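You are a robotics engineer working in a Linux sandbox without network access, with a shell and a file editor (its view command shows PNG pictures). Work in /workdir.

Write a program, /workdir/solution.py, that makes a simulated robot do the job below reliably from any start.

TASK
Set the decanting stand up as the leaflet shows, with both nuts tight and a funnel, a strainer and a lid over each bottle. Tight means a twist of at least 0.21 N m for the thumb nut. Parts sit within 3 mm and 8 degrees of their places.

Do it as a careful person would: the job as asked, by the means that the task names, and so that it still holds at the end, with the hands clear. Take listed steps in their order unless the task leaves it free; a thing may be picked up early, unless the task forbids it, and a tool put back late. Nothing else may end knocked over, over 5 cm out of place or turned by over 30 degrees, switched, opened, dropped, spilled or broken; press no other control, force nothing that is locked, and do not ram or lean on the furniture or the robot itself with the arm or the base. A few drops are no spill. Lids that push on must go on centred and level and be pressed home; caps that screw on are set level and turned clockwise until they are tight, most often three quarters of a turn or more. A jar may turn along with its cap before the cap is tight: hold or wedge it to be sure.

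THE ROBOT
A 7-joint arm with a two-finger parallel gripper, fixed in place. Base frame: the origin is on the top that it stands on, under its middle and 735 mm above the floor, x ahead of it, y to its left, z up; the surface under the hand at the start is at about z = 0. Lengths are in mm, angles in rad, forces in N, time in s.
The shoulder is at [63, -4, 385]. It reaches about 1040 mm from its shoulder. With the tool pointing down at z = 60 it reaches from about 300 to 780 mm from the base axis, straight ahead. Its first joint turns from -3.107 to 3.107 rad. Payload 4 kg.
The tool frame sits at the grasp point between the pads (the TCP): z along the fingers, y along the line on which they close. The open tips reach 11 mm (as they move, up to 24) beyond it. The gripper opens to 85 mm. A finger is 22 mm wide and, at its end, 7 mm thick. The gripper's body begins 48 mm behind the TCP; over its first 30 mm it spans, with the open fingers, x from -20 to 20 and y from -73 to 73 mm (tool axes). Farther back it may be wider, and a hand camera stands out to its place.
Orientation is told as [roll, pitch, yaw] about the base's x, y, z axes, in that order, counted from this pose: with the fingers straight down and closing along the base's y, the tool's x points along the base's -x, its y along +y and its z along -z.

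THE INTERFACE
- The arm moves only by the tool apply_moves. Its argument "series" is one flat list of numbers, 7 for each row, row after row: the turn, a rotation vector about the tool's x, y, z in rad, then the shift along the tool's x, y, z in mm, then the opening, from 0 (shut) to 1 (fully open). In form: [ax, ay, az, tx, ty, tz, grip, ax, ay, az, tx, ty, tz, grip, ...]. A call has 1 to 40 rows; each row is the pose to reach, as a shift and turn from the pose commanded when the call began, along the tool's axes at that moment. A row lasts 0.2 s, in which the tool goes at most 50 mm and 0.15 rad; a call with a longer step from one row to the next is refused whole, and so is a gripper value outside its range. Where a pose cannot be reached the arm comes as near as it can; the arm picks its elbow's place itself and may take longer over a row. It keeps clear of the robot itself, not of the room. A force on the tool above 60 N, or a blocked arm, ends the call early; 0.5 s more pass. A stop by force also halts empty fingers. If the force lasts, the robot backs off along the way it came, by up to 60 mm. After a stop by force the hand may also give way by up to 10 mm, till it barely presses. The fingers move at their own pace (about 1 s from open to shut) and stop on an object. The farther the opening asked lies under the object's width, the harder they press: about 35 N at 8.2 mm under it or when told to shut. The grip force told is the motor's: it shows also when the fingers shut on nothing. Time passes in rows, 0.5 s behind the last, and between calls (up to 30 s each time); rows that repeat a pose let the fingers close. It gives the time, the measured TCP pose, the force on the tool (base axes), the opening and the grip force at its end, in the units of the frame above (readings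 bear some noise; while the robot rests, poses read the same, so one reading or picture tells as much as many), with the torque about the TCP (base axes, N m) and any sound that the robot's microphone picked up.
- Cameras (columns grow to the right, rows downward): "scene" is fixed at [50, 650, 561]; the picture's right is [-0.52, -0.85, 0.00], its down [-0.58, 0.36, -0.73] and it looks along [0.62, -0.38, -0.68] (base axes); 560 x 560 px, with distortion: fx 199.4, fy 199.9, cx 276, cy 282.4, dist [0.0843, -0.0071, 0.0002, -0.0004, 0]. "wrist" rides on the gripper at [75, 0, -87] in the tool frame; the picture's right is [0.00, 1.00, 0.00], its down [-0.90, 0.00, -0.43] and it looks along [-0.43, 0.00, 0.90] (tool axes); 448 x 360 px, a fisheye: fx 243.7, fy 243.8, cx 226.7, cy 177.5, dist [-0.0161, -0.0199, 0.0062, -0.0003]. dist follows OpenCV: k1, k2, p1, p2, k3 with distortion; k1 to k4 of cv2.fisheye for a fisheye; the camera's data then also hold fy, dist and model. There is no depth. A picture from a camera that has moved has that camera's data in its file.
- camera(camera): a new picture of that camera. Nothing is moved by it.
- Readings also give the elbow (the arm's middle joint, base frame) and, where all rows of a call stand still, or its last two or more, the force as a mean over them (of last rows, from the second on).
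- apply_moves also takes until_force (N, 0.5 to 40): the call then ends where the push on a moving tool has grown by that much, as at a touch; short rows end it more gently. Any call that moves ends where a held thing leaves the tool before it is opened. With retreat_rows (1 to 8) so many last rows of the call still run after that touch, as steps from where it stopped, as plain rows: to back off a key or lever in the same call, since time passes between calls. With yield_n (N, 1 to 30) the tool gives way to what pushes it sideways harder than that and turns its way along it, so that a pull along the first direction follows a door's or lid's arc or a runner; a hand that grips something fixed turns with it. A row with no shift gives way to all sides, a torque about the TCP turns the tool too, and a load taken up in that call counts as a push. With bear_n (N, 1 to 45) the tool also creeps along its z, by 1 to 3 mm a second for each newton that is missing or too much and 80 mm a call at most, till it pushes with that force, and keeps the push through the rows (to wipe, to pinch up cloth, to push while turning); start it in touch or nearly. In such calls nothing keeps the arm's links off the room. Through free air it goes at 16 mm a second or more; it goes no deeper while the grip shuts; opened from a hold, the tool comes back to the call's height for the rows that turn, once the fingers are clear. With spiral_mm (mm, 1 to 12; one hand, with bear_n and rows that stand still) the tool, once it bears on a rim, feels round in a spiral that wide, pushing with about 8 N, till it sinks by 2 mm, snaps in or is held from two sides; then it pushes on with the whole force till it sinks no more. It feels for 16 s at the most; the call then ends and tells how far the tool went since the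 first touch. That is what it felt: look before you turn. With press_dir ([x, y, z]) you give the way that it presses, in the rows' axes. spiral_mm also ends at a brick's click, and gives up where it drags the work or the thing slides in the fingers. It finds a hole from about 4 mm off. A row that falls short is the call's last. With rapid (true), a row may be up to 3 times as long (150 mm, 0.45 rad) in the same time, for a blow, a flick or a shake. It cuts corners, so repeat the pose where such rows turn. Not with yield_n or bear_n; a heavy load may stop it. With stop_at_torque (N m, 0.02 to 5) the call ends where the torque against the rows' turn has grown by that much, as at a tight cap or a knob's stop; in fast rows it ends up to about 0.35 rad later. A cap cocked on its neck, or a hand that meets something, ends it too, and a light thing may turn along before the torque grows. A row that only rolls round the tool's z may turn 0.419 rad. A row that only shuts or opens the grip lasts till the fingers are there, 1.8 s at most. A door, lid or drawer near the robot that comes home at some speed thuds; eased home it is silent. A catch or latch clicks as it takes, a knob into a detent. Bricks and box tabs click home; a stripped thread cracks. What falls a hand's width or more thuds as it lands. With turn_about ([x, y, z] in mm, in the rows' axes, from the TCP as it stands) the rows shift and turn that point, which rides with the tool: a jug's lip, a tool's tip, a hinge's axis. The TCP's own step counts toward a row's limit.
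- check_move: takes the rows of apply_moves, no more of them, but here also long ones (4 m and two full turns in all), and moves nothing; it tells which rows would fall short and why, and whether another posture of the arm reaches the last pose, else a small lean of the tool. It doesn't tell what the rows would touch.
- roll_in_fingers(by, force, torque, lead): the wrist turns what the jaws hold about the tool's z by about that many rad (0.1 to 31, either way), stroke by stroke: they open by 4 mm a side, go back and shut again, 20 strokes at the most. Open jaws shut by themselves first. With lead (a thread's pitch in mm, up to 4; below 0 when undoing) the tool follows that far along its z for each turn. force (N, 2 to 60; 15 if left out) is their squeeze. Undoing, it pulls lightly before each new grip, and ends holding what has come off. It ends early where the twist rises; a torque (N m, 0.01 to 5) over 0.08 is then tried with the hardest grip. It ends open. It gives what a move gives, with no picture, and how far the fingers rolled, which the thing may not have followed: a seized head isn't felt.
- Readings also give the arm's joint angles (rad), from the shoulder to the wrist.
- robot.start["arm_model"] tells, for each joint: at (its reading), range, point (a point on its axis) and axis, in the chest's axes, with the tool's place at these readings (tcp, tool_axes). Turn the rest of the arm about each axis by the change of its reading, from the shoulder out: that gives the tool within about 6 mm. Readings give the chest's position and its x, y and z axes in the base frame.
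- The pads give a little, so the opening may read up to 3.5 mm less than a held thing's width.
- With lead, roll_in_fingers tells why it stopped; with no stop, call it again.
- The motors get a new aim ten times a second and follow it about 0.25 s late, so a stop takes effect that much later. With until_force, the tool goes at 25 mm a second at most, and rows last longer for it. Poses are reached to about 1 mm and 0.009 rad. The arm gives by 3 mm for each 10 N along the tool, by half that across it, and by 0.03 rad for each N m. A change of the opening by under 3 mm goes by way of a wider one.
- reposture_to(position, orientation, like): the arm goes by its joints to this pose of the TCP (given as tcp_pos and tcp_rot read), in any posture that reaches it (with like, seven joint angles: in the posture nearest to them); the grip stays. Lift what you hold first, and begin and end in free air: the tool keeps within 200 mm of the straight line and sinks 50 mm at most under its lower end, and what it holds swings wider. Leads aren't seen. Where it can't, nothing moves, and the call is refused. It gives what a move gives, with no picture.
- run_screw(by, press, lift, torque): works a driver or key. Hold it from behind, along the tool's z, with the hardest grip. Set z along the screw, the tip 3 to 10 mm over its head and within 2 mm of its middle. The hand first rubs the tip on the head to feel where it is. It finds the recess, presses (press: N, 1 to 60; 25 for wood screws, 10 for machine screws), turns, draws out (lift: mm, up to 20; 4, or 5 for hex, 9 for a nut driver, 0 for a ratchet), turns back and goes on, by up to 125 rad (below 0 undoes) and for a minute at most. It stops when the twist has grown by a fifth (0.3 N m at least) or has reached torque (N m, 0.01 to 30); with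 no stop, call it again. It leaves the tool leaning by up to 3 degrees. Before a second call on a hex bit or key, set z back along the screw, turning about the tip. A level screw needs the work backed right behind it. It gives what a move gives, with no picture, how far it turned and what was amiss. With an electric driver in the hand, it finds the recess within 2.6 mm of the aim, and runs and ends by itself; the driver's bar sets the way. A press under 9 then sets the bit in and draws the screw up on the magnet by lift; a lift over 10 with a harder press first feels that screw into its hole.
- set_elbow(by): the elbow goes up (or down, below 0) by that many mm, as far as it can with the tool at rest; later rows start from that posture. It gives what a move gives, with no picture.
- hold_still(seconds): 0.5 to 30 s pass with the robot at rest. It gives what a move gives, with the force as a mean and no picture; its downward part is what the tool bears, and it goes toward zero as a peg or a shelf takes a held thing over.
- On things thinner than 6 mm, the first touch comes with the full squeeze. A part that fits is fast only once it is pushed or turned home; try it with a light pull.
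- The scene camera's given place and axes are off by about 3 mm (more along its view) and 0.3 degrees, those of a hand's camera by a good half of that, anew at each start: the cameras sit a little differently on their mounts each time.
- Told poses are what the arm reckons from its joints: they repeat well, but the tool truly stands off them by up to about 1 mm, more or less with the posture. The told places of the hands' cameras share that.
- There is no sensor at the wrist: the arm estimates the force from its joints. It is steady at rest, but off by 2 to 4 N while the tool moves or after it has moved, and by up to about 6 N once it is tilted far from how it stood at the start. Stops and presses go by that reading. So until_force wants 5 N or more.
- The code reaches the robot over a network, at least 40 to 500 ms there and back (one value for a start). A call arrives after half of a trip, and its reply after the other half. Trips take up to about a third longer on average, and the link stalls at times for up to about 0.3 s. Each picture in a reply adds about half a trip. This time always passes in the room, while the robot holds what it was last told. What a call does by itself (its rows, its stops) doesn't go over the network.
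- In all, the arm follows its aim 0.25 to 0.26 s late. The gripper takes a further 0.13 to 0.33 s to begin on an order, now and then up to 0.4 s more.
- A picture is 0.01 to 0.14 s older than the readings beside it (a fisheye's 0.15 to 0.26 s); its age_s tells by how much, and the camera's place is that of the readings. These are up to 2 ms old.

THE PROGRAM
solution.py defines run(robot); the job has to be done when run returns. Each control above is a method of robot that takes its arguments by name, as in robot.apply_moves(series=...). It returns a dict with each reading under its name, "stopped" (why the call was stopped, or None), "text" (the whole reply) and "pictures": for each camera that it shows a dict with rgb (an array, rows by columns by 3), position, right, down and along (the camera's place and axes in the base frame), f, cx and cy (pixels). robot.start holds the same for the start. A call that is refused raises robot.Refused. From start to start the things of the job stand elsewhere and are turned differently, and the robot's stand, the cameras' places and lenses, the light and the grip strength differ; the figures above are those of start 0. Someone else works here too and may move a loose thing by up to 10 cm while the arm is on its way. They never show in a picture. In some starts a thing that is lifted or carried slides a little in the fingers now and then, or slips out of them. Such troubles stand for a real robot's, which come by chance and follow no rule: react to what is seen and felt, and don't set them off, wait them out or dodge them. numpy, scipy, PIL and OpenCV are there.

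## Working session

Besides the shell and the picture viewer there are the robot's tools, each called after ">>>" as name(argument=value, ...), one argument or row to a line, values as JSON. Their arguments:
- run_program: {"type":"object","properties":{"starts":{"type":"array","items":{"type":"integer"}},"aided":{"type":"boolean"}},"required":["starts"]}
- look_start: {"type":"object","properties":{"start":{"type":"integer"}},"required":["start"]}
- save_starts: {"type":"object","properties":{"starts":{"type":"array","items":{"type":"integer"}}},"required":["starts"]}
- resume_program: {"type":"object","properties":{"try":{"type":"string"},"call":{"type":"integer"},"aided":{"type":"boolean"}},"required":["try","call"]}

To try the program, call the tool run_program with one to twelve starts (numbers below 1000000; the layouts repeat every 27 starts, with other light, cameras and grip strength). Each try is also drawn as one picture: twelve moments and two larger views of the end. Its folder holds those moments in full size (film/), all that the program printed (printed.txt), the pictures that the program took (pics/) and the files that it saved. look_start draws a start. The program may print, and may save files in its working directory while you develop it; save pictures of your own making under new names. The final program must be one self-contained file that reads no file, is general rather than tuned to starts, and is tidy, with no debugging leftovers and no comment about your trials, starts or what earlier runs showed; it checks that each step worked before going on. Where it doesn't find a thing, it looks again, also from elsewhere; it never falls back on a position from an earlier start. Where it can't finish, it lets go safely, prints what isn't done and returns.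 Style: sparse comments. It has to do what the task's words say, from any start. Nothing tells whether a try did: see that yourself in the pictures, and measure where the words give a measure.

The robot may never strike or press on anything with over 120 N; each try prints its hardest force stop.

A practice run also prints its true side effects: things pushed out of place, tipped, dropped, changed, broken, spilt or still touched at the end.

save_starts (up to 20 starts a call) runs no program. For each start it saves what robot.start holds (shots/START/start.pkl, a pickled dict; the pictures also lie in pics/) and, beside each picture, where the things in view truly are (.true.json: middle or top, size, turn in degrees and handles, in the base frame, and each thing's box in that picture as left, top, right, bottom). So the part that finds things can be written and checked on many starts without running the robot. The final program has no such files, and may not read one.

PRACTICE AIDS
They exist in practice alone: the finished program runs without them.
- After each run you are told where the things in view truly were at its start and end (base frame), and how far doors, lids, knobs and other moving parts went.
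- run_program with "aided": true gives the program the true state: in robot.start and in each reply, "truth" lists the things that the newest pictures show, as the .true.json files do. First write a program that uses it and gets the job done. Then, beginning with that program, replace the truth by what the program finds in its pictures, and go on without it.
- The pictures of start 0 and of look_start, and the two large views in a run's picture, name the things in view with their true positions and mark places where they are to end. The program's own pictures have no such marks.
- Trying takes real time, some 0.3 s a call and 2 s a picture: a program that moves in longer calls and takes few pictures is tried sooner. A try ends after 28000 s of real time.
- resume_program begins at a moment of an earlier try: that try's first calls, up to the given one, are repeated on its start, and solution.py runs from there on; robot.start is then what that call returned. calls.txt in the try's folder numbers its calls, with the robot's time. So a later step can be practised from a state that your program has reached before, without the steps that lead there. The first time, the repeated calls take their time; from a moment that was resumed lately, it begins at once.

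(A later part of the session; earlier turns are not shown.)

```bash
cd /workdir; cat src/f_room.py src/g_arm.py src/h_plan.py
```

```text
# ---------------------------------------------------------------- room for the arm

SHOULDER = np.array([60, 0, 385.])
UPPER_ARM, FOREARM, HAND = 421, 314.5, 309.5
REACH = 726
OUTWARD = np.diag([1., -1, -1])


def posture(T):
    """Elbow, wrist, the wrist's bend and its roll for tool poses, with the elbow up."""
    wrist, along = moved(T, -HAND * Z), T[..., :3, 2]
    way, distance = unit(wrist - SHOULDER), norm(wrist - SHOULDER)[..., None]
    out = (UPPER_ARM ** 2 - FOREARM ** 2 + distance ** 2) / (2 * distance)
    elbow = SHOULDER + way * out + unit(Z - way * way[..., 2:]) * np.sqrt(np.maximum(UPPER_ARM ** 2 - out ** 2, 0))
    forearm, side = unit(wrist - elbow), unit(np.cross(Z, way))
    hinge = np.cross(forearm, along)
    hinge = hinge * np.sign(np.sum(hinge * side, -1, keepdims=True) + 1e-9) + .1 * side
    roll = np.arctan2(np.sum(hinge * T[..., :3, 0], -1), -np.sum(hinge * T[..., :3, 1], -1))
    return elbow, wrist, np.arccos(np.clip(np.sum(forearm * along, -1), -1, 1)), roll


def strain(T):
    """How awkward tool poses are for the arm; infinite where they are out of reach."""
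    _, wrist, bend, roll = posture(T)
    distance, tilt = norm(wrist - SHOULDER), np.arccos(np.clip(-T[..., 2, 2], -1, 1))
    cost = (roll / 3) ** 2 + np.maximum(distance - 700, 0) / 30 + .6 * tilt + 3 * np.maximum(tilt - .8, 0)
    cost = cost + 4 * np.maximum(.3 - bend, 0) + 2 * np.maximum(abs(roll) - 2.3, 0) + 10 * np.maximum(abs(roll) - 2.75, 0)
    cost = cost + np.maximum(270 - distance, 0) / 30 + 2 * (norm(wrist[..., :2] - MAST) < wrist[..., 2] / 3)
    fits = (distance < REACH) & (norm((wrist - SHOULDER)[..., :2]) > 195) & (distance > 238)
    return np.where(fits & (bend < 1.92) & (abs(roll) < 3) & (tilt < 1.7), cost, np.inf)


@functools.lru_cache(None)
def hand_points(opening, coarse):
    """Points on the hand and wrist, and the height that each must keep."""
    boxes = hand_boxes(opening)
    parts = [(box_skin(*box, 4 * coarse), 1) for box in boxes[[0, 1, 4, 5]]]
    parts += [(box_skin(*box, 7 * coarse), 4) for box in boxes[[2, 3, 6, 7, 8, 9, 10]]]
    ring = heading(span(0, TAU, .2 * coarse))
    parts += [(ring * (40 if z > -140 else 50) + z * Z, 8) for z in span(-100, -360, 9 * coarse)]
    points = np.vstack([np.c_[points, np.full(len(points), keep)] for points, keep in parts])
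    points = np.unique(points.round(2), axis=0).astype(np.float32)
    return points[:, :3], points[:, 3]


class Heights:
    """The height of all that stands on the table, widened by 3, 7 and 14 mm, and by an arm's radius."""
    CORNER, CELL, CELLS = np.array([-600, -900]), 2, (900, 950)

    def __init__(self, scene, without=()):
        top = np.zeros(self.CELLS, np.float32)
        for thing in scene.things:
            if not thing.held and thing not in without:
                points = moved(thing.T, thing.shape.skin)
                np.maximum.at(top, self.index(points), points[:, 2])
        if scene.bench is not None:
            for x, y, height in (((-210, 210), (150, 200), 265), ((-2000, 2000), (215, 2000), 2000),
                                 ((640, 2000), (-2000, 2000), 2000)):
                corners = moved(scene.bench, grid(x, y, [0])[[0, 1, 3, 2]])
                cv2.fillConvexPoly(top, ((corners[:, :2] - self.CORNER) / self.CELL)[:, ::-1].astype(np.int32), height)
        self.levels = [cv2.dilate(top, cv2.getStructuringElement(cv2.MORPH_ELLIPSE, (n, n))) for n in (3, 7, 15)]
        self.wide = cv2.dilate(np.where(top < 300, top, 0), np.ones((55, 55)))

    def index(self, points):
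        return tuple(np.clip((points[..., k] - self.CORNER[k]) / self.CELL, 0, self.CELLS[k] - 1).astype(np.int32)
                     for k in (0, 1))

    def gaps(self, poses, points, keep=0):
        """For each widening and pose, how high the points stay above everything."""
        points = moved(poses.astype(np.float32), points.astype(np.float32))
        at, height = self.index(points), points[..., 2] - keep
        return np.array([(height - level[at]).min(-1) for level in self.levels])

    def hand_gaps(self, poses, opening):
        elbow, wrist, _, _ = posture(poses)
        arm = wrist + np.linspace(0, 1, 6)[:, None, None] * (elbow - wrist)
        return np.minimum(self.gaps(poses, *hand_points(round(opening), 1)),
                          (arm[..., 2] - self.wide[self.index(arm)]).min(0) - 60)

    def cost(self, poses, openings, extra=0, within=0):
        """How awkward and cramped tool poses are; infinite where they are impossible or not near the best."""
        least, cost = strain(poses) + extra, np.full(len(poses), np.inf)
        order = np.argsort(least)[:np.isfinite(least).sum()]
        order = order[self.gaps(poses[order], *hand_points(round(min(openings)), 7))[0] >= 0]
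        for k in range(0, len(order), 8):
            some = order[k:k + 8]
            if least[some[0]] > cost.min() + within:
                break
            cost[some] = least[some] + sum(cramp(self.hand_gaps(poses[some], opening)) for opening in openings)
        return cost


def cramp(gaps):
    return np.where(gaps[0] < 0, np.inf, 1. * (gaps[1] < 0) + .3 * (gaps[2] < 0))


def to_polar(T, roll):
    """Bearing and radius of the wrist, height of the tool, its lean and its roll (the one nearest to roll)."""
    wrist = moved(T, -HAND * Z) - SHOULDER
    bearing = np.arctan2(wrist[1], wrist[0])
    axes = turn(-Z * bearing) @ T[:3, :3] @ OUTWARD
    lean = tipped(axes[:, 2])
    return np.array([bearing, norm(wrist[:2]), T[2, 3], *turn_of(lean)[:2], roll + wrap(turn_of(lean.T @ axes)[2] - roll)])


def from_polar(rows):
    bearing, radius, height, _, _, roll = rows.T
    axes = turn(np.outer(bearing, Z)) @ turn(np.c_[rows[:, 3:5], 0 * roll]) @ turn(np.outer(roll, Z)) @ OUTWARD
    rise = height - HAND * axes[:, 2, 2] - SHOULDER[2]
    radius = np.minimum(radius, np.sqrt(np.maximum((REACH + 3) ** 2 - rise ** 2, 1)))
    return pose(SHOULDER + heading(bearing) * radius[:, None] + np.outer(rise, Z) + HAND * axes[:, :, 2], axes)


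def sweep(start, end, step, swing, bulge=0):
    """Poses from one set of polar values to another, in steps of about that length and angle at most."""
    def between(count):
        shares = np.linspace(0, 1, count + 1)[:, None]
        return from_polar(start + shares * (end - start) + 4 * bulge * shares * (1 - shares) * np.eye(6)[1])

    poses = between(40)
    lengths = norm(np.diff(poses[:, :3, 3], axis=0))
    angles = norm(turn_of(np.swapaxes(poses[:-1, :3, :3], 1, 2) @ poses[1:, :3, :3]))
    return between(int(40 * max(lengths.max() / step, angles.max() / swing)) + 1)[1:]


# ---------------------------------------------------------------- the arm

class Setback(Exception):
    """A step did not go as planned and may be tried again."""


class Arm:
    def __init__(self, robot):
        self.robot, self.load = robot, None
        self.read(robot.start)
        self.asked = min(self.opening, 85)
        self.mount = Mount(inverse(self.tool) @ camera_pose(robot.start['pictures']['wrist']))

    def read(self, reply, meant=None):
        """Takes in a reply. Rows count from the commanded pose, which is steadier than the measured one."""
        self.reply, self.opening, self.joints = reply, reply['opening'], reply['joint angles']
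        self.tool = pose(reply['tcp_pos'], Rotation.from_euler('xyz', reply['tcp_rot']).as_matrix() @ np.diag([-1, 1, -1]))
        self.commanded = self.tool
        if meant is not None and not reply['stopped'] and self.off(meant) < 2:
            self.commanded = blend(meant, self.tool, np.array([.3]))[0]
        return reply['stopped']

    def rows(self, poses):
        steps = inverse(self.commanded) @ poses
        rows = np.c_[turn_of(steps[:, :3, :3]), steps[:, :3, 3], np.full(len(steps), self.asked / 85)]
        return rows.ravel().tolist()

    def follow(self, poses, **options):
        """Moves through the poses. Returns why it was stopped, if it was."""
        for k in range(0, len(poses), 32):
            part = np.concatenate([self.line(poses[k], 45, .14), poses[k + 1:k + 32]])
            stopped = self.read(self.robot.apply_moves(series=self.rows(np.concatenate([part, part[-1:]])), **options), part[-1])
            if self.load and self.asked == 0 and self.opening < 6:
                raise Setback(f'the {self.load.shape.name} slipped out of the fingers')
            if stopped or self.off(part[-1]) > 30:
                return stopped or 'fell short'

    def line(self, target, step=40, swing=.13):
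        change = inverse(self.commanded) @ target
        count = max(norm(change[:3, 3]) / step, norm(turn_of(change[:3, :3])) / swing, 1)
        return blend(self.commanded, target, span(0, 1, 1 / count)[1:])

    def off(self, target):
        return apart(self.tool, target)

    def go(self, target, step=40, **options):
        return self.follow(self.line(target, step), **options)

    def open_to(self, opening):
        self.asked = min(opening, 85)
        self.read(self.robot.apply_moves(series=[0, 0, 0, 0, 0, 0, self.asked / 85] * 2), self.commanded)

    def look(self):
        return View(self.robot.camera(camera='wrist')['pictures']['wrist'], self.tool, self.mount, self.opening)

    def clearance(self, poses, heights):
        """How far the hand and its load stay above all near them, and above the table."""
        gaps, lowest = heights.hand_gaps(poses, max(self.opening, self.asked)), poses[:, 2, 3].min() - 24
        if self.load:
            gaps = np.minimum(gaps, heights.gaps(poses @ self.load.T, self.load.shape.skin[::4]))
            lowest = min(lowest, moved(poses @ self.load.T, self.load.shape.skin[::4])[..., 2].min())
        return gaps, lowest

    def route(self, target, heights, step=42, swing=.13):
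        """Up, round the shoulder at the least height that clears all, and down to the target."""
        start, end = to_polar(self.commanded, self.joints[6]), to_polar(target, posture(target)[3])
        far, best = norm((target - self.tool)[:2, 3]) > 160, (np.inf,)
        for level, bulge in itertools.product(np.arange(min(start[2], end[2]), 500, 20), (0, 80)):
            over = [np.r_[ends[:2], max(ends[2], level), ends[3:]] for ends in (start, end)]
            gaps, lowest = self.clearance(sweep(*over, 14, .12, bulge), heights)
            faults = (gaps < 15).sum(1) @ [20, 3, 1] + 5 * (far and lowest < 120)
            if faults < best[0]:
                best = faults, over, bulge
            if not faults:
                break
        _, over, bulge = best
        legs = [sweep(a, b, step, swing, c) for a, b, c in zip([start, *over], [*over, end], (0, bulge, 0))
                if abs(a - b).max() > 1e-3]
        return np.concatenate([np.concatenate([leg, leg[-1:]]) for leg in legs] + [target[None]])[:-1 if legs else 1]

    def can_reach(self, poses, heights):
        """Whether the arm can get to the first pose and on through the others."""
        rows = self.rows(np.concatenate([self.route(poses[0], heights, 130, .4), poses]))
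        try:
            return 'fall short' not in self.robot.check_move(series=rows)['text']
        except self.robot.Refused:
            return True

    def travel(self, target, heights, exact=True):
        for _ in range(3):
            stopped = self.follow(self.route(target, heights))
            if not stopped and self.off(target) > 3:
                stopped = self.go(target)
            self.raise_elbow()
            if self.off(target) < 5 or not exact and self.off(target) < 60:
                return
        if exact:
            raise Setback(f'the hand could not get there ({stopped or "fell short"})')

    def raise_elbow(self):
        sag = posture(self.tool)[0][2] - self.reply['elbow'][2]
        if sag > 30 and to_polar(self.tool, 0)[0] < 1.5:
            self.read(self.robot.set_elbow(by=float(sag)))

# ---------------------------------------------------------------- grips and places

Grip = collections.namedtuple('Grip', 'T width wide cost')
Plan = collections.namedtuple('Plan', 'cost grip T')

# For round parts: bands (lower end, upper end, width, cost) with holds (height on the axis, depth behind the tips).
BANDS = {
    BOTTLE: [((0, 60, 28, 0), [(50, 14), (52, 8), (38, 11), (26, 11), (38, 6), (15, 6)])],
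    SLEEVE: [((0, 102, 18, 0), [(88, 14), (80, 7), (55, 7), (80, 3), (60, 3), (30, 4)])],
    NUT: [((4, 14, 30, 0), [(9, 6.5), (9, 4.5), (10, 3), (9, 11), (6.5, 3)])],
    FUNNEL: [((40, 62, 42, 0), [(53, 8), (54, 4), (51, 14), (45, 5)]), ((0, 28, 10, 3), [(16, 10), (14, 4)])],
    STRAINER: [((0, 29, 37, 0), [(25, 3.4), (22, 5), (17, 6), (15, 13), (9, 5)])],
    LID: [((10, 22, 14, 0), [(17, 5), (18, 3), (17, 1.5)]), ((7, 10, 40, 1.5), [(8.5, 4), (8.5, 9)])],
}
SEAT = {NEST: 10, BOTTLE: 14, SLEEVE: 14, BAR: 116, NUT: 131, FUNNEL: 84, STRAINER: 126, LID: 149}
ENTRY = {NEST: 14, BOTTLE: 26, SLEEVE: POST_TOP, BAR: POST_TOP, NUT: POST_TOP, FUNNEL: 124, STRAINER: 146, LID: 155}
BEARER = {NEST: BASE, BOTTLE: NEST, SLEEVE: BASE, BAR: BASE, NUT: BASE, FUNNEL: BAR, STRAINER: FUNNEL, LID: STRAINER}
# The tilt at which a part lies halfway to upright, and others from which it sinks to that when it is let go.
HALFWAY = {BOTTLE: (90,), SLEEVE: (90,), STRAINER: (90, 110), NUT: (90, 110), FUNNEL: (61, 90, 110), LID: (0, 35, 50)}
TIGHT_NUT, PITCH, APPROACH, HOVER = 124, 1.25, 55, 28
HOPS = ((0, 0), (1.3, 0), (-1.3, 0), (.7, 1.1), (-.7, -1.1), (-.7, 1.1), (.7, -1.1), (2.5, 0), (-2.5, 0))
TWISTS = (.009, -.009)


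def hold(anchor, lean, width, depth, yaw=0):
    axes = turn(Z * yaw) @ turn(Y * lean) @ OUTWARD
    return pose(anchor - axes[:, 2] * (tip_reach(width) - depth), axes)


def clear_of_own(shape, T, width):
    x, y, z = moved(inverse(T), shape.skin).T
    fingers = (abs(y) > width / 2 + .8) & (abs(x) < 12) & (z < tip_reach(width) + 1)
    return not (fingers | (abs(x) < 24) & (z < -42) | (z < -72)).any()


@functools.lru_cache(None)
def grips(shape):
    """The ways to hold a shape, best first: the tool's pose in the shape's frame."""
    found = []
    if shape.round:
        leans = np.radians(np.arange(-180, 180, 11.25))
        for (low, high, width, cost), holds in BANDS[shape]:
            for (rank, (height, depth)), lean, side in itertools.product(enumerate(holds), leans, (0, -7, 7)):
                T = hold(height * Z, lean, width, depth) @ pose(side * X)
                x, _, z = moved(inverse(T), np.outer(span(low, high, .5), Z)).T
                inset = np.minimum(11 - abs(x), tip_reach(width) - z)
                touch = np.sum(inset > 0) / 2
                if touch > min(5, high - low - 1) and inset.max() > 2.5 and clear_of_own(shape, T, width):
                    merit = cost + .15 * rank + abs(side) / 7 + abs(lean) * (3 if shape is NUT else 1.2)
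                    merit += max(8 - touch, 0) / 3 + max(5 - inset.max(), 0) / 2
                    found += [Grip(T, width, width + 18, merit), Grip(T, width, width + 8, merit + .6)]
    else:
        width, height = 2 * shape.high[1], shape.high[2] / 2
        shifts = [x for x in (0, -20, 20, -45, 45, -80, 80) if abs(x) < shape.high[0]]
        for lean, x, depth in itertools.product(np.radians(np.arange(-50, 51, 10)), shifts, (7, 5, 2.5, 0)):
            merit = 1 + 2 * abs(lean) + abs(x) / 30 + (7 - depth) / 6
            found.append(Grip(hold(np.array([x, 0, height]), lean, width, depth), width, width + 14, merit))
        web, depth = (41.5, 7.5) if shape is NEST else (44.5, 10)
        for lean in (0, -.15, .15, -.3, .3):
            found.append(Grip(hold(shape.high[2] * Z, lean, web, depth, np.pi / 2), web, 54, 4 * abs(lean)))
    return sorted(found, key=lambda grip: grip.cost)


@functools.lru_cache(None)
def spins(shape):
    """The turns about its own axis that leave the shape the same."""
    return pose(np.zeros(3), turn(np.outer(np.arange(0, TAU, TAU / 36 if shape.round else np.pi), Z)))


def placing_costs(shape, grip, goals, heights, base=None, within=0):
    """The tool poses that set a held shape at the goals, (pose, cost), and their costs. The camera should overlook the base."""
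    turned = spins(shape) @ grip.T
    poses = np.concatenate([T @ turned for T, _ in goals])
    extra = np.repeat([cost for _, cost in goals], len(turned)) + strain(pose(Z * 90) @ poses) / 3
    if base:
        extra += norm((moved(poses, 60 * X) - base.centre)[:, :2]) / 200 + 30 * np.maximum(poses[:, 2, 2] + .55, 0)
    return poses, heights.cost(poses, (grip.width, release_width(grip)), extra, within)


def release_width(grip):
    return min(grip.wide, grip.width + 9)


def plans(part, goals, heights, base=None, limit=np.inf, enough=24):
    """Ways to take the part and set it at one of the goals, which are (pose, cost)."""
    found, turned = [], spins(part.shape)
    for grip in grips(part.shape):
        if grip.cost > limit or len(found) > enough and grip.cost > min(plan.cost for plan in found) - .5:
            break
        taking = heights.cost(part.T @ turned @ grip.T, (grip.wide, grip.width), within=.3)
        if grip.cost + taking.min() < min([limit] + [plan.cost + 3 for plan in found]):
            costs = grip.cost + taking + placing_costs(part.shape, grip, goals, heights, base)[1].min()
            found += [Plan(costs[k], grip, turned[k] @ grip.T) for k in np.argsort(costs)[:8:2] if costs[k] < limit]
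    return found


def obstacles(part, scene):
    """The loose parts that leave no room to grip one, the likeliest first."""
    near = sorted((thing for thing in scene.loose(*STEPS) if thing is not part and norm(thing.centre - part.centre) < 190),
                  key=lambda thing: norm(thing.centre - part.centre))
    for count in range(1, len(near) + 1):
        heights, turned = Heights(scene, [part, *near[:count]]), part.T @ spins(part.shape)
        if any(np.isfinite(heights.cost(turned @ grip.T, (grip.wide, grip.width)).min()) for grip in grips(part.shape)):
            return near[:count][::-1]
    return []


def squared(measured, planned):
    """A part's pose in the tool's frame once the closing fingers have centred it."""
    T = planned.copy()
    T[[0, 2], 3] += (moved(measured, inverse(planned)[:3, 3]))[[0, 2]]
    return T


def free_spots(shape, scene, heights):
    """Three roomy spots on the table, within easy reach."""
    spots = grid(np.arange(-100, 700, 20.), np.arange(-500, 600, 20.), [0])
    spots = spots[scene.on_bench(spots) & (abs(norm((spots - SHOULDER)[:, :2]) - 450) < 110)]
    room = np.full(len(spots), 0.)
    for radius in range(10, 140, 10):
        around = spots[:, None] + radius * heading(span(0, TAU, 10 / radius))
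        free = (heights.levels[1][heights.index(around)] <= (0 if radius < shape.radius + 15 else radius / 2)).all(1)
        room += 10 * (free & (room == radius - 10) & scene.on_bench(around).all(1))
    merit = room - abs(norm((spots - SHOULDER)[:, :2]) - 480) / 6 - norm(spots - scene.stand()[0].centre) / 20
    for _ in range(3):
        spot = spots[merit.argmax()]
        merit[norm(spots - spot) < 120] = -np.inf
        yield spot


def resting(shape, spot, tilt, swing):
    """The pose of a shape on the table, tilted toward a direction that is counted from outward."""
    axes = turn(Z * (np.arctan2(*(spot - SHOULDER)[1::-1]) + swing)) @ turn(Y * tilt)
    return pose(spot - Z * ((shape.skin - shape.centre) @ axes[2]).min() - axes @ shape.centre, axes)


def spare_places(part, tilt, scene):
    """Lists of goals on free parts of the table, best first: upright, halfway to that, and at the part's own tilt."""
    shape, heights = part.shape, Heights(scene, [part])
    spots = list(free_spots(shape, scene, heights))
    ways = list(itertools.product(spots, np.arange(1, 5) * TAU / 4))
    upright = [(resting(shape, spot, 0, swing), 2 * abs(np.cos(swing))) for spot, swing in ways[::4 if shape.round else 1]]
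    yield upright
    if shape.round:
        goals, tilts = [], np.radians(HALFWAY[shape])
        for spot, swing in ways:
            sequels = plans(Thing(shape, resting(shape, spot, tilts[0], swing)), upright, heights, enough=0)
            goals += [(resting(shape, spot, angle, swing), min(plan.cost for plan in sequels) + angle)
                      for angle in tilts if sequels and angle < tilt + .5]
        yield from [goals] * bool(goals)
        yield [(resting(shape, spot, tilt, swing), abs(np.cos(swing))) for spot, swing in ways]


def overhead(spot, height):
    """The tool pose from which the camera looks down on a spot, leaning out to far ones."""
    way = (spot - SHOULDER) * [1, 1, 0]
    axes = turn(Z * np.arctan2(way[1], way[0])) @ OUTWARD @ turn(Y * (np.clip((norm(way) - 560) / 650, 0, .6) + .1))
    ray = axes @ [-.2, 0, 1]
    place = spot + ray * height / ray[2] - axes @ [75, 0, -87]
    return pose(place + unit(way) * max(310 - (place - SHOULDER) @ unit(way), 0), axes)


def vantages(target, heights, opening, distances=(210, 250, 300, 360), rolls=(0, -.8, .8, -1.6, 1.6, -2.3, 2.3), apart=60):
    """Pairs of tool poses from which the camera overlooks the target, best first."""
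    options = grid(distances, (0, .25, .5, .75), rolls, (0, -.35, .35))
    distance, lean, roll, bank = options.T
    bearing = turn(Z * np.arctan2(*(target - SHOULDER)[1::-1]))
    axes = bearing @ turn(np.outer(bank, X) - np.outer(lean, Y)) @ turn(np.outer(roll, Z)) @ OUTWARD
    eyes = target - distance[:, None] * (axes @ unit(np.array([-.17, 0, 1])))
    pairs = pose(eyes - axes @ [75, 0, -87], axes)[:, None] @ pose(np.outer(np.unique([-apart, apart]), Y))
    costs = strain(pairs).mean(1) + distance / 100
    order = np.argsort(costs)[:min(80, np.isfinite(costs).sum())]
    for k in order:
        eyes = moved(pairs[k], np.array([75., 0, -87]))
        line = target + np.linspace(.2, 1, 25)[:, None, None] * (eyes - target)
        hidden = (line[..., 2] < heights.levels[1][heights.index(line)]).any(0)
        costs[k] += 100 * (heights.hand_gaps(pairs[k], opening)[2].min() < 20) + 1.5 * hidden.sum()
    return [pairs[k] for k in order[np.argsort(costs[order])] if costs[k] < 100]
```

```bash
cd /workdir; cat src/i_job.py
```

```text
# ---------------------------------------------------------------- the job

class Job:
    def __init__(self, robot):
        self.arm, self.scene = Arm(robot), Scene()
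        self.grip = self.held_at = None
        self.failed_grips, self.tight = [], []

    # Looking

    def look_from(self, T):
        self.arm.travel(T, Heights(self.scene), exact=False)
        return self.arm.look()

    def inspect(self, place, **options):
        """Two close views of a place."""
        pairs = vantages(place, Heights(self.scene), self.arm.opening, **options)
        if not pairs:
            raise Setback('there is no clear place to look from')
        return [self.look_from(T) for T in sorted(pairs[0], key=self.arm.off)]

    def scan(self, shift=0, height=350):
        """Views of the whole bench from above."""
        rows = (-280, -80) if not shift else (-380, -190, 0)
        spots = [(x + shift, y, 0) for k, x in enumerate(range(430, -400, -160)) for y in rows[::(-1) ** k]]
        spots = [spot for spot in moved(self.scene.bench, spots) if norm((spot - SHOULDER)[:2]) > 170]
        return [self.look_from(overhead(spot, height)) for spot in spots]

    def survey(self):
        arm, scene = self.arm, self.scene
        arm.go(pose(Z * (370 - arm.tool[2, 3])) @ arm.tool)
        facing, views = to_polar(arm.tool, 0)[0], []
        for offset in (.8, 0, -.8, -1.4, -.4, .4, 1.2):
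            axes = turn(Z * min(facing + offset, 1.65)) @ OUTWARD
            views.append(self.look_from(pose(SHOULDER + axes @ [400, 0, 5], axes @ turn(.55 * Y))))
            if len(views) > 2 and scene.find_leaflet(views):
                break
        else:
            raise Setback('the leaflet was not found')
        views += self.scan()
        scene.survey(views)
        self.confirm(views)
        if scene.missing():
            views += self.scan(shift=80, height=300)
            scene.survey(views)
            self.confirm(views)
        self.find(BASE)
        views = [self.inspect(scene.stand()[0].centre - 40 * Z, rolls=[roll], apart=0)[0] for roll in (-2.3, -.8, .8, 2.3)]
        scene.calibrate(views)

    def confirm(self, views):
        """Looks closely at doubtful finds, and takes the next best for those that prove wrong."""
        scene = self.scene
        for _ in range(8):
            doubtful = [thing for thing in scene.loose(BASE, *STEPS) if support(thing, views, scene.things)[0] < .5
                        and thing not in scene.confirmed]
            if not doubtful:
                return
            thing = doubtful[0]
            if not scene.measure(thing, self.inspect(thing.centre)):
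                scene.ruled_out.append(thing)
                scene.find(views, least=.35, effort=6)

    def retrace(self):
        """Looks for lost parts around where they were last. One that slipped out over the stand may have dropped home."""
        scene = self.scene
        while scene.lost:
            shape, place = scene.lost.pop()
            if shape not in scene.missing():
                continue
            views = self.inspect(place, distances=(300, 360), apart=90)
            scene.review(views, place)
            scene.find(views, [shape], around=place, reach=280, least=.5, perched=True)
            scene.find(views, [shape], around=place, reach=280, effort=4)
            for home in self.homes(shape) if [shape] == self.remaining()[:1] else []:
                part = Thing(shape, self.seat(shape, home), home=home)
                if shape in scene.missing() and norm((part.centre - place)[:2]) < 45:
                    scene.things.append(part)
                    if not self.seated(part):
                        scene.things.remove(part)

    def find(self, shape):
        """Searches the bench for missing parts of that shape, and makes sure that there is a loose one."""
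        scene = self.scene
        self.retrace()
        for shift in (0, 80):
            if shape in scene.missing():
                views = self.scan(shift, height=300)
                scene.find(views, least=.5)
                scene.find(views, [shape], least=.5, perched=True)
                scene.find(views, [shape], least=.4, effort=6)
        if not scene.loose(shape):
            raise Setback(f'no {shape.name} was found')

    def locate(self, shape):
        """A loose part of that shape, freshly measured, and the views of it."""
        for _ in range(4):
            self.find(shape)
            part = min(self.scene.loose(shape), key=lambda thing: norm(thing.centre - self.arm.tool[:3, 3]))
            place = part.centre
            views = self.inspect(place)
            present = self.scene.measure(part, views)
            self.scene.review(views, place)
            if present and part in self.scene.things:
                return part, views
        raise Setback(f'the {shape.name} could not be made out')

    # Taking and setting down

    def homes(self, shape):
        """The free places of that shape, in the base's frame."""
        offset = 0 if shape in (NEST, BAR) else POST_X if shape in (SLEEVE, NUT) else BOTTLE_X
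        taken = [thing.home[0, 3] for thing in self.scene.all(shape) if thing.home is not None]
        return [pose([x, 0, SEAT[shape]]) for x in sorted({-offset, offset}) if x not in taken]

    def bearer(self, shape, home):
        return min((thing for thing in self.scene.stand() if thing.shape is BEARER[shape]),
                   key=lambda thing: 0 if thing.home is None else abs(thing.home[0, 3] - home[0, 3]))

    def seat(self, shape, home):
        """The pose of a home, lined up with the part that bears it."""
        bearer = self.bearer(shape, home)
        T = bearer.T if bearer.home is None else bearer.T @ inverse(bearer.home)
        return pose([*(T @ home)[:2, 3], home[2, 3]], turn(Z * yaw_of(T)))

    def choose(self, part, goals, **demands):
        """The best plan that the arm can carry out, shunning grips like those that have failed."""
        heights, shunned = Heights(self.scene, [part]), list(self.failed_grips)
        options = plans(part, goals, heights, **demands)
        for _ in range(min(len(options), 12)):
            options.sort(key=lambda plan: plan.cost + sum(2 / (1 + (apart(part.T @ plan.T, T) / 40) ** 2) for T in shunned))
            plan = options.pop(0)
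            target = part.T @ plan.T
            if self.arm.can_reach([target @ pose(-APPROACH * Z), target], heights):
                return plan
            shunned.append(target)

    def take(self, part, views, plan):
        arm, scene = self.arm, self.scene
        self.grip, above = plan.grip, part.T @ plan.T @ pose(-APPROACH * Z)
        self.failed_grips.append(part.T @ plan.T)
        arm.travel(above, Heights(scene))
        arm.open_to(self.grip.wide)
        view = arm.look()
        spread = play(1.5, .1, .001, .01) if part.tilt < .03 else play(1.5, .5, .03, .01)
        if scene.trial(part, [view], spread, (4, 2))[0] < part.shape.sure - .12:
            raise Setback(f'the {part.shape.name} is not where it was')
        fit([([part], spread)], [view, view] + views, scene.things, (3, 2))
        target = part.T @ plan.T
        arm.go(target @ pose(-28 * Z))
        if arm.go(target, 4, until_force=8):
            arm.go(target, 1.5, until_force=8)
        if arm.off(target) > 2.5:
            arm.go(above)
            raise Setback(f'the fingers did not get round the {part.shape.name}')
        arm.open_to(0)
        if abs(arm.opening - self.grip.width + .7) > 3:
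            arm.open_to(self.grip.wide)
            arm.go(above)
            raise Setback(f'the {part.shape.name} was not gripped as planned')
        self.held_at = squared(inverse(arm.tool) @ part.T, inverse(plan.T))
        part.T, part.held, arm.load = self.held_at, True, part
        arm.go(pose(25 * Z) @ arm.tool, 8)
        self.failed_grips.pop()

    def weigh_up(self, view):
        """Measures how the load sits in the fingers: much as it was gripped, unless it has plainly slid."""
        load = self.arm.load
        others = [thing for thing in self.scene.things if thing is not load]

        def trial(lean, spread, reaches):
            thing = Thing(load.shape, pose(axes=turn(Y * lean)) @ self.held_at, held=True)
            fit([([thing], spread)], [view], others, reaches)
            return support(thing, [view], others)[0], thing.T

        share, load.T = trial(0, (1.2, 1, .4, .005, .01 if load.shape.round else .05, .015), (4, 2, 2))
        slid, T = max((trial(lean, (4, 1, 4, .02, .15, .03), (9, 5, 3, 2)) for lean in (0, -.2, .2)), key=lambda t: t[0])
        turned = norm(T[:3, 2] - load.axis) > (.04 if load.shape.radius > 30 else .1)
        if slid > share + (-.02 if turned else .12):
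            share, load.T, self.held_at = slid, T, T
        if share < .2:
            raise Setback(f'the {load.shape.name} has turned in the fingers')

    def ways_down(self, goal, base=None):
        """Tool poses that have the load at the goal, and their costs; at a price, it may be let go a little too high."""
        load, goals = self.arm.load, [(pose(Z * short) @ goal, price) for short, price in ((0, 0), (2, 1), (6, 5))]
        poses, costs = placing_costs(load.shape, self.grip._replace(T=inverse(load.T)), goals, Heights(self.scene), base, 2)
        return poses[:len(poses) // 3], costs.reshape(3, -1).min(0)

    def carry(self, goal, clearance, base=None):
        """Brings the load that far above the goal."""
        arm, heights = self.arm, Heights(self.scene)
        poses, costs = self.ways_down(goal, base)
        for k in np.argsort(costs)[:24:2 if arm.load.shape.round else 1]:
            above = pose(Z * clearance) @ poses[k]
            if np.isfinite(costs[k]) and arm.can_reach([above, poses[k]], heights):
                return arm.travel(above, heights)
        raise Setback(f'the {arm.load.shape.name} cannot be set down as it is held')

    def aim(self, goal):
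        """The tool pose nearest to the present one that has the load at the goal."""
        load = self.arm.load
        turned = pose(np.zeros(3), turn(np.outer(np.arange(0, TAU, .002 if load.shape.round else np.pi), Z)))
        poses = goal @ turned @ inverse(load.T)
        return poses[np.sum(poses[:, :3, :3] * self.arm.tool[:3, :3], (1, 2)).argmax()]

    def release(self, goal, home=None):
        arm, load = self.arm, self.arm.load
        arm.load, load.T, load.held, load.home = None, goal, False, home
        arm.open_to(release_width(self.grip))
        arm.go(arm.tool @ pose(-APPROACH * Z), 14)
        arm.open_to(85)

    def set_aside(self, stages):
        """Sets the load down at the best goal of the first list that has a fit one."""
        arm = self.arm
        self.weigh_up(arm.look())
        for goals in stages:
            costs = [cost + self.ways_down(T)[1].min() for T, cost in goals]
            goal, _ = goals[np.argmin(costs)]
            if np.isfinite(min(costs)):
                break
        self.carry(goal, 30)
        self.weigh_up(arm.look())
        target = self.aim(goal)
        arm.go(pose(8 * Z) @ target, 10)
        arm.go(pose(-2 * Z) @ target, 1, until_force=5)
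        self.release(goal)

    def shift(self, part, views):
        """Moves a loose part to a free place. Returns whether it could be gripped for that."""
        for goals in spare_places(part, part.tilt, self.scene):
            plan = self.choose(part, goals)
            if plan:
                self.take(part, views, plan)
                self.set_aside([goals])
                return True
        return False

    def make_room(self, part):
        for thing in obstacles(part, self.scene):
            views = self.inspect(thing.centre)
            if not self.scene.measure(thing, views) or self.shift(thing, views):
                return
        raise Setback(f'there is no way to grip the {part.shape.name}')

    # Fitting

    def follow_stand(self, views):
        """Measures the stand in the views, and looks for it where they do not show it. Returns whether they did."""
        scene = self.scene
        if scene.track_stand(views) > .4:
            return True
        if not scene.find_stand(views):
            self.arm.go(pose(Z * (300 - self.arm.tool[2, 3])) @ self.arm.tool)
            if not scene.find_stand([self.look_from(overhead(scene.stand()[0].centre * [1, 1, 0] + shift, 380))
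                                     for shift in moved(pose(axes=scene.bench[:3, :3]), np.outer((-80, 80), X))]):
                raise Setback('the stand was not found')
        return False

    def align(self, home):
        """Brings the load over its home by sight. Returns the tool pose that seats it."""
        arm, scene, shape = self.arm, self.scene, self.arm.load.shape
        hover, above_posts = ENTRY[shape] + HOVER - SEAT[shape], POST_TOP + HOVER - SEAT[shape]
        for _ in range(6):
            view = arm.look()
            self.weigh_up(view)
            if not self.follow_stand([view]):
                self.carry(self.seat(shape, home), max(hover, above_posts), scene.stand()[0])
                continue
            bearer = self.bearer(shape, home)
            if bearer.home is not None:
                fit([([bearer], play(.7, .03, 3e-4, .005))], [view], scene.things, (2, 2))
            target = self.aim(self.seat(shape, home))
            if arm.off(pose(Z * hover) @ target) < 5:
                return target
            arm.go(pose(Z * max(arm.tool[2, 3] - target[2, 3], hover)) @ target, 14, until_force=15)
            arm.go(pose(Z * hover) @ target, 20)
        raise Setback(f'the {shape.name} could not be lined up')

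    def lower(self, target, depth):
        """Goes down toward the seat till it bears, slowly near the entry and the seat. Returns the gap that is left."""
        arm = self.arm
        levels = np.arange(depth + 6, -9, -1.5)
        levels = levels[(abs(levels - depth) < 6) | (levels < 13) | (np.arange(len(levels)) % 3 == 0)]
        levels = levels[levels < arm.tool[2, 3] - target[2, 3] - .5]
        if len(levels):
            arm.follow(pose(np.outer(levels, Z)) @ target, until_force=7)
        return arm.tool[2, 3] - target[2, 3]

    def feel_in(self, target, depth, slack):
        """Lowers the load into its seat; where it lands on a rim, it is lifted and tried a little to the side."""
        arm, gap, landings = self.arm, depth + 3, []
        ahead = unit(target[:3, 0] * [1, 1, 0])
        tries = [pose(x * ahead + y * np.cross(Z, ahead)) @ target for x, y in HOPS]
        if not arm.load.shape.round:
            tries[1:1] = [target @ arm.load.T @ pose(axes=turn(Z * twist)) @ inverse(arm.load.T) for twist in TWISTS]
        for shifted in tries:
            if landings:
                arm.go(pose(3 * Z) @ arm.commanded)
            arm.go(pose(Z * (gap + 3)) @ shifted, 8, until_force=15)
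            before, gap = np.inf, self.lower(shifted, depth)
            while slack < gap < before - 2:
                before, gap = gap, self.lower(shifted, depth)
            if gap <= slack:
                return True
            landings.append(gap)
            if gap > depth + 2.5:
                break
        if min(landings) > depth + 1:
            self.held_at = pose((depth - min(landings)) * target[2, :3]) @ self.held_at
        return False

    def insert(self):
        arm, shape = self.arm, self.arm.load.shape
        base, depth = self.scene.stand()[0], ENTRY[shape] - SEAT[shape]
        home = min(self.homes(shape), key=lambda T: self.ways_down(self.seat(shape, T), base)[1].min())
        self.carry(self.seat(shape, home), max(ENTRY[shape], POST_TOP) + HOVER - SEAT[shape], base)
        for slack in (3, 4.5, 6, 6):
            target = self.align(home)
            if self.feel_in(target, depth, min(slack, depth * (.35 + slack / 20))):
                return self.release(self.seat(shape, home), home)
            arm.go(pose(Z * (depth + HOVER)) @ target, 14)
        raise Setback(f'the {shape.name} does not go in')

    def seated(self, part):
        """Looks whether a fitted part is in its place; in doubt, also from another side."""
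        for rolls in ((0, -.8, .8), (-1.6, 1.6, -2.3, 2.3)):
            part.T = self.seat(part.shape, part.home)
            views = self.inspect(part.centre, rolls=rolls)
            self.follow_stand(views)
            if self.scene.at_home(part, views):
                return True
        return False

    def install(self, shape):
        """Fits one part. Where no grip serves both to take and to fit it, it is first set down nearby."""
        for _ in range(5):
            part, views = self.locate(shape)
            seats = [(self.seat(shape, home), 0) for home in self.homes(shape)]
            plan = self.choose(part, seats, base=self.scene.stand()[0], limit=8)
            if plan:
                self.take(part, views, plan)
                self.insert()
                if self.seated(part):
                    return
                part.home = None
                raise Setback(f'the {shape.name} is not seated')
            if not self.shift(part, views):
                self.make_room(part)
        raise Setback(f'no grip was found to fit the {shape.name}')

    def twist(self, **stroke):
        arm = self.arm
        stopped = arm.read(arm.robot.roll_in_fingers(**stroke))
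        arm.asked = arm.opening
        if stopped and 'twist' not in stopped:
            raise Setback(f'the nut could not be turned ({stopped})')
        return arm.reply['fingers rolled']

    def tighten(self, nut):
        """Runs the nut down till the twist rises at once, and ends with a short stroke at the hardest grip."""
        arm, scene = self.arm, self.scene
        poses = pose(nut.T[:3, 3]) @ spins(NUT) @ hold(9 * Z, 0, 30, 6)
        target = poses[Heights(scene, [nut]).cost(poses, [40]).argmin()]
        arm.travel(target @ pose(-APPROACH * Z), Heights(scene))
        arm.open_to(44)
        view = arm.look()
        if not self.follow_stand([view]):
            raise Setback('the stand has been moved')
        fit([([nut], play(1, .1, .002))], [view], scene.things, (3, 2))
        target[:2, 3] = nut.centre[:2]
        arm.go(target @ pose(-20 * Z))
        if arm.go(target, 4, until_force=8) and arm.go(target, 1.5, until_force=8) and arm.off(target) > 3:
            raise Setback('the fingers did not get round the nut')
        rolled, travel = 0, nut.T[2, 3] - TIGHT_NUT
        while rolled < travel / PITCH * TAU + 20:
            stroke = self.twist(by=12, force=15, torque=.3, lead=PITCH)
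            if stroke < 1:
                break
            rolled += stroke
            sunk = target[:3, 3] - Z * min(rolled / TAU * PITCH, travel)
            arm.go(pose(sunk, tipped(-arm.tool[:3, 2]).T @ arm.tool[:3, :3]))
        self.twist(by=.35, force=60, torque=.5)
        arm.go(arm.tool @ pose(-APPROACH * Z), 14)
        arm.open_to(85)
        nut.home[2, 3] = nut.T[2, 3] = TIGHT_NUT
        if not self.seated(nut):
            raise Setback('the nut is not down on the bar')
        self.tight.append(nut)

    def recover(self):
        """Empties the hand and lifts it clear."""
        arm, scene = self.arm, self.scene
        if arm.load and arm.opening > 6:
            try:
                self.set_aside(spare_places(arm.load, Thing(arm.load.shape, arm.tool @ arm.load.T).tilt, scene))
            except (Setback, arm.robot.Refused):
                pass
        if arm.load:
            scene.lose(arm.load, arm.tool[:3, 3])
            arm.load = None
        if arm.opening > 6:
            arm.open_to(max(arm.asked, arm.opening + 4))
        arm.go(arm.tool @ pose(-30 * Z), 14)
        arm.open_to(85)

    def attempt(self, step, *arguments):
        for _ in range(8):
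            try:
                return step(*arguments)
            except (Setback, self.arm.robot.Refused) as setback:
                reason = str(setback)
                print('Setback:', reason)
                self.recover()
        raise Setback(reason)

    def remaining(self):
        steps = list(STEPS)
        for thing in self.scene.stand()[1:]:
            steps.remove(thing.shape)
        return steps

    def advance(self):
        """Does the next step."""
        self.retrace()
        slack = [nut for nut in self.scene.all(NUT) if nut.home is not None and nut not in self.tight]
        if slack:
            self.tighten(slack[0])
        elif self.remaining():
            self.install(self.remaining()[0])

    def final_check(self):
        """Looks at the uppermost parts once more; a lid that is out of place is to be fitted again."""
        for lid in self.scene.all(LID):
            if not self.seated(lid):
                lid.home = None


def run(robot):
    job = Job(robot)
    try:
        job.attempt(job.survey)
        for _ in range(2 * len(STEPS)):
            if job.remaining():
                job.attempt(job.advance)
                if not job.remaining():
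                    job.attempt(job.final_check)
    except Setback as setback:
        print(f'Stopped, as {setback}.')
    job.arm.go(pose(Z * 40) @ job.arm.tool)
    left = [f'fit a {shape.name}' for shape in job.remaining()] + ['tighten a nut'] * (2 - len(job.tight))
    print(f'Not done: {", ".join(left)}.' if left else 'The stand is set up.')
```

```bash
cd /workdir; cat dev/hook.py dev/stress.py dev/dv.py dev/build.py; cat tmp/sum.sh tmp/ov.py tmp/f2.py
```

```text
import pickle as _pk, time as _tm, sys as _sys, traceback as _tb, os as _os
np.set_printoptions(precision=1, suppress=True, linewidth=200)
_LOG = open('log.txt', 'a', buffering=1); _T0 = _tm.time(); _S = dict(job=None, n=0, calls=0)
_os.makedirs('v', exist_ok=True)
_print = print
def log(*a):
    j = _S['job']
    _print(f"[{_tm.time()-_T0:4.0f} c{_S['calls']} t{j.arm.reply['t'] if j and 't' in j.arm.reply else 0:.0f}]", *a, file=_LOG)
def print(*a):
    log('PRINT', *a); _print(*[str(x)[:150] for x in a])
def _name(sh): return next(k for k, v in globals().items() if v is sh and k.isupper())
def _state(j): return dict(things=[(_name(t.shape), t.T.copy(), t.held, t.home) for t in j.scene.things], bench=j.scene.bench, mount=j.arm.mount.T, told=_S['told'], tool=j.arm.tool)
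def _d(x):
    if isinstance(x, Thing): return f"{x.shape.name}@{x.centre}" + (f"T{np.degrees(x.tilt):.0f}" if x.tilt > .02 and not x.held else '')
    if isinstance(x, Shape): return x.name
    if isinstance(x, Plan): return f'plan{x.cost:.1f}'
    if isinstance(x, np.ndarray) and x.shape == (4, 4): return f"{x[:3,3]}t{np.degrees(np.arccos(min(abs(x[2,2]),1))):.0f}"
    if isinstance(x, View): return f'v{x.n}'
    if isinstance(x, (list, tuple)): return '' if x and isinstance(x[0], list) else '[' + ' '.join(_d(y) for y in x[:3]) + ('..]' if len(x) > 3 else ']')
    if isinstance(x, float): return f'{x:.2f}'
    return '' if isinstance(x, Heights) or 'generator' in str(x) else str(x)
def _trace(cls, name, after=None):
    f = getattr(cls, name)
    def g(s, *a, **k):
        args = ' '.join(_d(x) for x in a)
        try: r = f(s, *a, **k)
        except Setback as e: log(name, args, 'SETBACK', e); raise
        if name == 'retrace': return r
        log(name, args, '->', _d(r), after(s, *a) if after else ''); return r
    setattr(cls, name, g)
class _Rob:
    def __init__(s, r): s.r, s.start, s.Refused = r, r.start, r.Refused
    def __getattr__(s, k):
        f = getattr(s.r, k)
        def g(**kw):
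            _S['calls'] += 1; r = f(**kw)
            if k == 'camera': _S['pic'] = r
            elif k == 'check_move':
                if 'fall short' in r['text']: log('check_move', r['text'][:260].replace('\n', ' '))
            elif k == 'roll_in_fingers': log(k, r.get('fingers rolled'), r['tcp_pos'], r['opening'], r['stopped'], r.get('sound', ''))
            elif r.get('stopped') and 'as much as was asked' not in r['stopped'] or k != 'apply_moves': log(k, str(r.get('stopped'))[:70], r['tcp_pos'], 'F', r['contact_force'])
            return r
        return g
_look = Arm.look
def _look2(s):
    v = _look(s); v.n = _S['n']; _S['n'] += 1; r = _S['pic']
    _pk.dump(dict(pic=r['pictures']['wrist'], opening=s.opening, truth=r.get('truth'), call=_S['calls'], **_state(_S['job'])), open(f'v/{v.n}.pkl', 'wb')); return v
Arm.look = _look2
_init = Job.__init__
def _init2(s, robot): _init(s, _Rob(robot)); _S['job'] = s; _S['told'] = s.arm.mount.T
Job.__init__ = _init2
_sup = support
def support(*a):
    r = _sup(*a); _S['sup'] = r; return r
_trace(Job, 'survey', lambda s: ' '.join(_d(t) for t in s.scene.things[1:]) + f" mount {s.arm.mount.T[:3,3]} {1000*turn_of(s.arm.mount.T[:3,:3]@_S['told'][:3,:3].T)}")
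_trace(Scene, 'survey', lambda s, v: ' '.join(_d(t) for t in s.things[1:]))
_trace(Scene, 'measure', lambda s, p, v: _d(p) + f' {support(p, v, s.things)[0]:.2f}')
_trace(Scene, 'lose'); _trace(Scene, 'track_stand', lambda s, *a: f'{s.stand()[0].T[:3,3]} {np.degrees(yaw_of(s.stand()[0].T)):.1f}')
_trace(Job, 'take', lambda s, *a: f"tool {_d(s.arm.tool)} o{s.arm.opening} lean{np.degrees(np.arccos(-s.grip.T[2,2])) if s.grip else 0:.0f} q{s.arm.joints}")
_trace(Job, 'weigh_up', lambda s, v: f'{_d(s.arm.load.T)} {support(s.arm.load, [v], s.scene.things)[0]:.2f} ' + ('SLID' if s.held_at is s.arm.load.T else f'{(s.arm.load.T-s.held_at)[:3,3]}'))
_trial = Scene.trial
def _trial2(s, t, *a):
    r = _trial(s, t, *a); _S.setdefault('tr', []).append(f'{r[0]:.2f}{r[2].centre - t.centre}'); return r
Scene.trial = _trial2
_lower = Job.lower
def _lower2(s, t, d):
    g = _lower(s, t, d); _S.setdefault('gaps', []).append(f"{g:.1f}{'' if s.arm.reply['stopped'] else '!'}"); return g
Job.lower = _lower2
_trace(Job, 'feel_in', lambda s, t, d, k: s.arm.load.shape.name + ' ' + ' '.join(_S.pop('gaps')) + f" err {(s.arm.tool-t)[:3,3] @ t[:3,:3]}")
_trace(Scene, 'at_home', lambda s, p, v: _d(p) + ' ' + ' '.join(_S['tr'][-2:])); _trace(Scene, 'find_stand')
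for _n in ('set_aside', 'tighten', 'recover', 'install', 'make_room', 'retrace'): _trace(Job, _n)
_trav = Arm.travel
def _trav2(s, target, h, **k):
    try: _trav(s, target, h, **k)
    finally:
        if s.off(target) > 5: log('travel short', _d(target), _d(s.tool), round(s.off(target)), s.joints)
Arm.travel = _trav2
_run = run
def run(robot):
    try: _run(robot)
    except Exception: log(_tb.format_exc()); raise
    finally:
        import resource; log('END cpu', round(_tm.process_time()), 'MB', resource.getrusage(0).ru_maxrss // 1000)

_rng = np.random.default_rng(int(_tm.time() * 1e6) % 2 ** 31)
_follow, _take, _carry = Arm.follow, Job.take, Job.carry
def _take2(s, part, views, plan):
    _take(s, part, views, plan)
    key = (len(s.remaining()),)
    _S['drop'] = key not in _S.setdefault('dropped', []) and _rng.random() < .55
    _S['dropped'].append(key); _S['w'] = plan.grip.width
def _follow2(s, poses, **k):
    if not (s.load and _S.get('drop') and len(poses) > 7 and not k): return _follow(s, poses, **k)
    _S['drop'] = False; n = min(int(_rng.integers(1, len(poses))), 28)
    part = np.concatenate([s.line(poses[0], 45, .14), poses[1:n + 4]]); rows = np.reshape(s.rows(part), (-1, 7)); rows[-4:, 6] = (_S['w'] + 14) / 85
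    log('DROP', s.load.shape.name, n, len(poses), part[-3][:3, 3])
    s.read(s.robot.apply_moves(series=rows.ravel().tolist())); s.open_to(0)
    raise Setback('slipped (forced)')
def _tighten2(s, nut): s.tight.append(nut)
Arm.follow, Job.take, Job.tighten = _follow2, _take2, _tighten2
import pickle,sys,time,json
sys.path.insert(0,'/workdir/dev')
from core import *
np.set_printoptions(precision=2,suppress=True,linewidth=170)
NAMES={'steel stand base':'BASE','bottle nest':'NEST','funnel bar':'BAR','spacer sleeve':'SLEEVE','open frosted bottle':'BOTTLE','cup funnel':'FUNNEL','strainer cup':'STRAINER','dust lid':'LID','thumb nut':'NUT','first decanting stand parts board':'PEG_BOARD','second decanting stand parts board':'TUBE_BOARD'}
import core
def load(run,opening=85):
    S=[s for s in pickle.load(open(f'/workdir/runs/{run}/shots.pkl','rb')) if 'wrist' in s['pictures']]
    told=inverse(pose(*S[0]['pose']))@camera_pose(S[0]['pictures']['wrist'])
    m=Mount(told); m.told=told
    V=[View(s['pictures']['wrist'],pose(*s['pose']),m,s.get('opening',opening)) for s in S]
    for v,s in zip(V,S): v.tag=s['tag']; v.truth=s.get('truth',[])
    return V
def truths(V):
    d={}
    for v in V:
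        for t in v.truth: d[(t['name'],tuple(t['centre']))]=t
    return list(d.values())
def things_of(ts):
    out=[]
    for t in ts:
        if t['name'] in NAMES:
            sh=getattr(core,NAMES[t['name']]); c=np.array(t['centre'],float); R=turn(Z*np.radians(t['yaw']))
            if 'board' in t['name']: c[2]=4
            th=Thing(sh,pose(c-R@sh.centre,R)); th.truth=t; out.append(th)
    return out
def overlay(v,things,k=2,box=None,mask=True,others=None):
    im=cv2.resize(v.rgb[...,::-1],None,fx=k,fy=k,interpolation=cv2.INTER_CUBIC)
    if mask:
        cs,_=cv2.findContours(cv2.resize(v.free.astype('u1'),None,fx=k,fy=k,interpolation=0),cv2.RETR_LIST,cv2.CHAIN_APPROX_NONE); cv2.drawContours(im,cs,-1,(255,0,255),1)
    for t in things:
        if not in_view(t,v): continue
        p,uv,n,w=visible_edges(t,v,things if others is None else others)
        for a in (uv+.5)*k-.5: cv2.circle(im,(int(a[0]*8),int(a[1]*8)),8 if k>2.5 else 4,(0,255,0),-1,cv2.LINE_AA,3)
    if box is not None:
        c=v.project(box[0]); h=box[1]; pad=int(400*k)
        im=cv2.copyMakeBorder(im,pad,pad,pad,pad,0); x,y=(c*k).astype(int)+pad; h=int(h*k); im=im[y-h:y+h,x-h:x+h]
    return im
def sheet(ims,cols,name='a'):
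    ims=list(ims)
    while len(ims)%cols: ims.append(ims[0]*0)
    cv2.imwrite(f'/workdir/tmp/{name}.png',np.vstack([np.hstack(ims[i:i+cols]) for i in range(0,len(ims),cols)]))
def shot(run,n,after=1):
    """view n of a run, and the scene as it was when view n+after was taken"""
    import glob
    d=pickle.load(open(sorted(glob.glob(f"/workdir/runs/{run}*"))[0]+f'/v/{n}.pkl','rb'))
    try: e=pickle.load(open(sorted(glob.glob(f"/workdir/runs/{run}*"))[0]+f'/v/{n+after}.pkl','rb'))
    except Exception: e=d
    m=Mount(e['mount']); m.told=d['told']; v=View(d['pic'],d['tool'] if 'tool' in d else camera_pose(d['pic'])@inverse(d['told']),m,d['opening']); v.truth=d['truth'] or []; v.n=n; v.call=d['call']
    S=Scene(); S.bench=e['bench']; S.things=[Thing(getattr(core,a),T,h,home) for a,T,h,home in e['things']]
    return v,S
def held(S): return next((t for t in S.things if t.held),None)
import glob,sys
src=''.join(open(f).read() for f in sorted(glob.glob('/workdir/src/*.py'))).rstrip('\n')+'\n'
open('/workdir/dev/core.py','w').write(src)
if len(sys.argv)>1:
    extra=''.join('\n\n'+open(f'/workdir/dev/{a}.py').read() for a in sys.argv[1:] if a!='final')
    open('/workdir/solution.py','w').write(src+extra)
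print(len(src.splitlines()),'lines')
for d in /workdir/runs/$1*; do echo "== $(basename $d) $(grep -c ' install .* -> ' $d/log.txt) installs"; grep -E "${2:-feel_in|SLID|PRINT|short|check_move|END|set_aside|Error|find_stand|lose}" $d/log.txt | grep -vE "feel_in.*True [a-z]+ -?[0-2]\.[0-9] err" | sed -E 's/^\[ *[0-9]+ (c[0-9]+) t[0-9]+\]/\1/; s/feel_in \[[^]]*\]/feel/; s/  +/ /g' | cut -c1-${3:-150}; done
import sys; sys.path.insert(0,'/workdir/dev')
from dv import *
run=sys.argv[1]; idx=eval(sys.argv[2]); k=float(sys.argv[3]); cols=int(sys.argv[4]); box=eval(sys.argv[5]) if len(sys.argv)>5 else (0,0,448,360); after=int(sys.argv[6]) if len(sys.argv)>6 else 1
ims=[]
for n in idx:
    v,S=shot(run,abs(n),after); im=overlay(v,S.things[1:] if n>=0 else [],k,None,False,S.things); im=im[int(box[1]*k):int(box[3]*k),int(box[0]*k):int(box[2]*k)].copy()
    cv2.putText(im,str(abs(n)),(4,16),0,.5,(0,255,255),1); ims.append(im)
sheet(ims,cols)
import sys; sys.path.insert(0,'/workdir/dev')
from dv import *
for run,n,sh,at in (('020_start12',31,NEST,(188,400)),('020_start14',128,LID,(787,420)),('020_start24',46,BOTTLE,(707,368))):
    v,S=shot(run,n)
    part=min(S.loose(sh),key=lambda t:norm(t.centre[:2]-at)); H=Heights(S,[part]); base=S.stand()[0]
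    print(run,part.centre,part.axis,'bench',S.bench[:3,3],np.degrees(yaw_of(S.bench)), 'in bench',moved(inverse(S.bench),part.centre))
    rows=[]
    for g in grips(sh):
        P=part.T@spins(sh)@g.T
        st=strain(P); gp=H.hand_gaps(P,g.wide)[0]; gp2=H.hand_gaps(P,g.width)[0]
        for k in range(len(P)): rows.append((g.cost,st[k],min(gp[k],gp2[k]),np.degrees(np.arccos(-g.T[2,2])),np.degrees(np.arccos(-P[k,2,2])),g.wide,*g.T[:3,3]))
    R=np.array(rows); ok=np.isfinite(R[:,1])
    print(len(R),'reachable',ok.sum(),'clear',(R[:,2]>=0).sum(),'both',(ok&(R[:,2]>=0)).sum())
    Q=R[ok]; print(Q[np.argsort(-Q[:,2])[:5]])
    Q=R[ok&(R[:,2]>=0)]; print(Q[np.argsort(Q[:,0]+Q[:,1])[:4]])
    goals=spare_places(sh,S,H); P=plans(part,goals,H,base); print(sorted(round(float(p.cost),1) for p in P)[:8], [t.shape.name for t in obstacles(part,S)])
```

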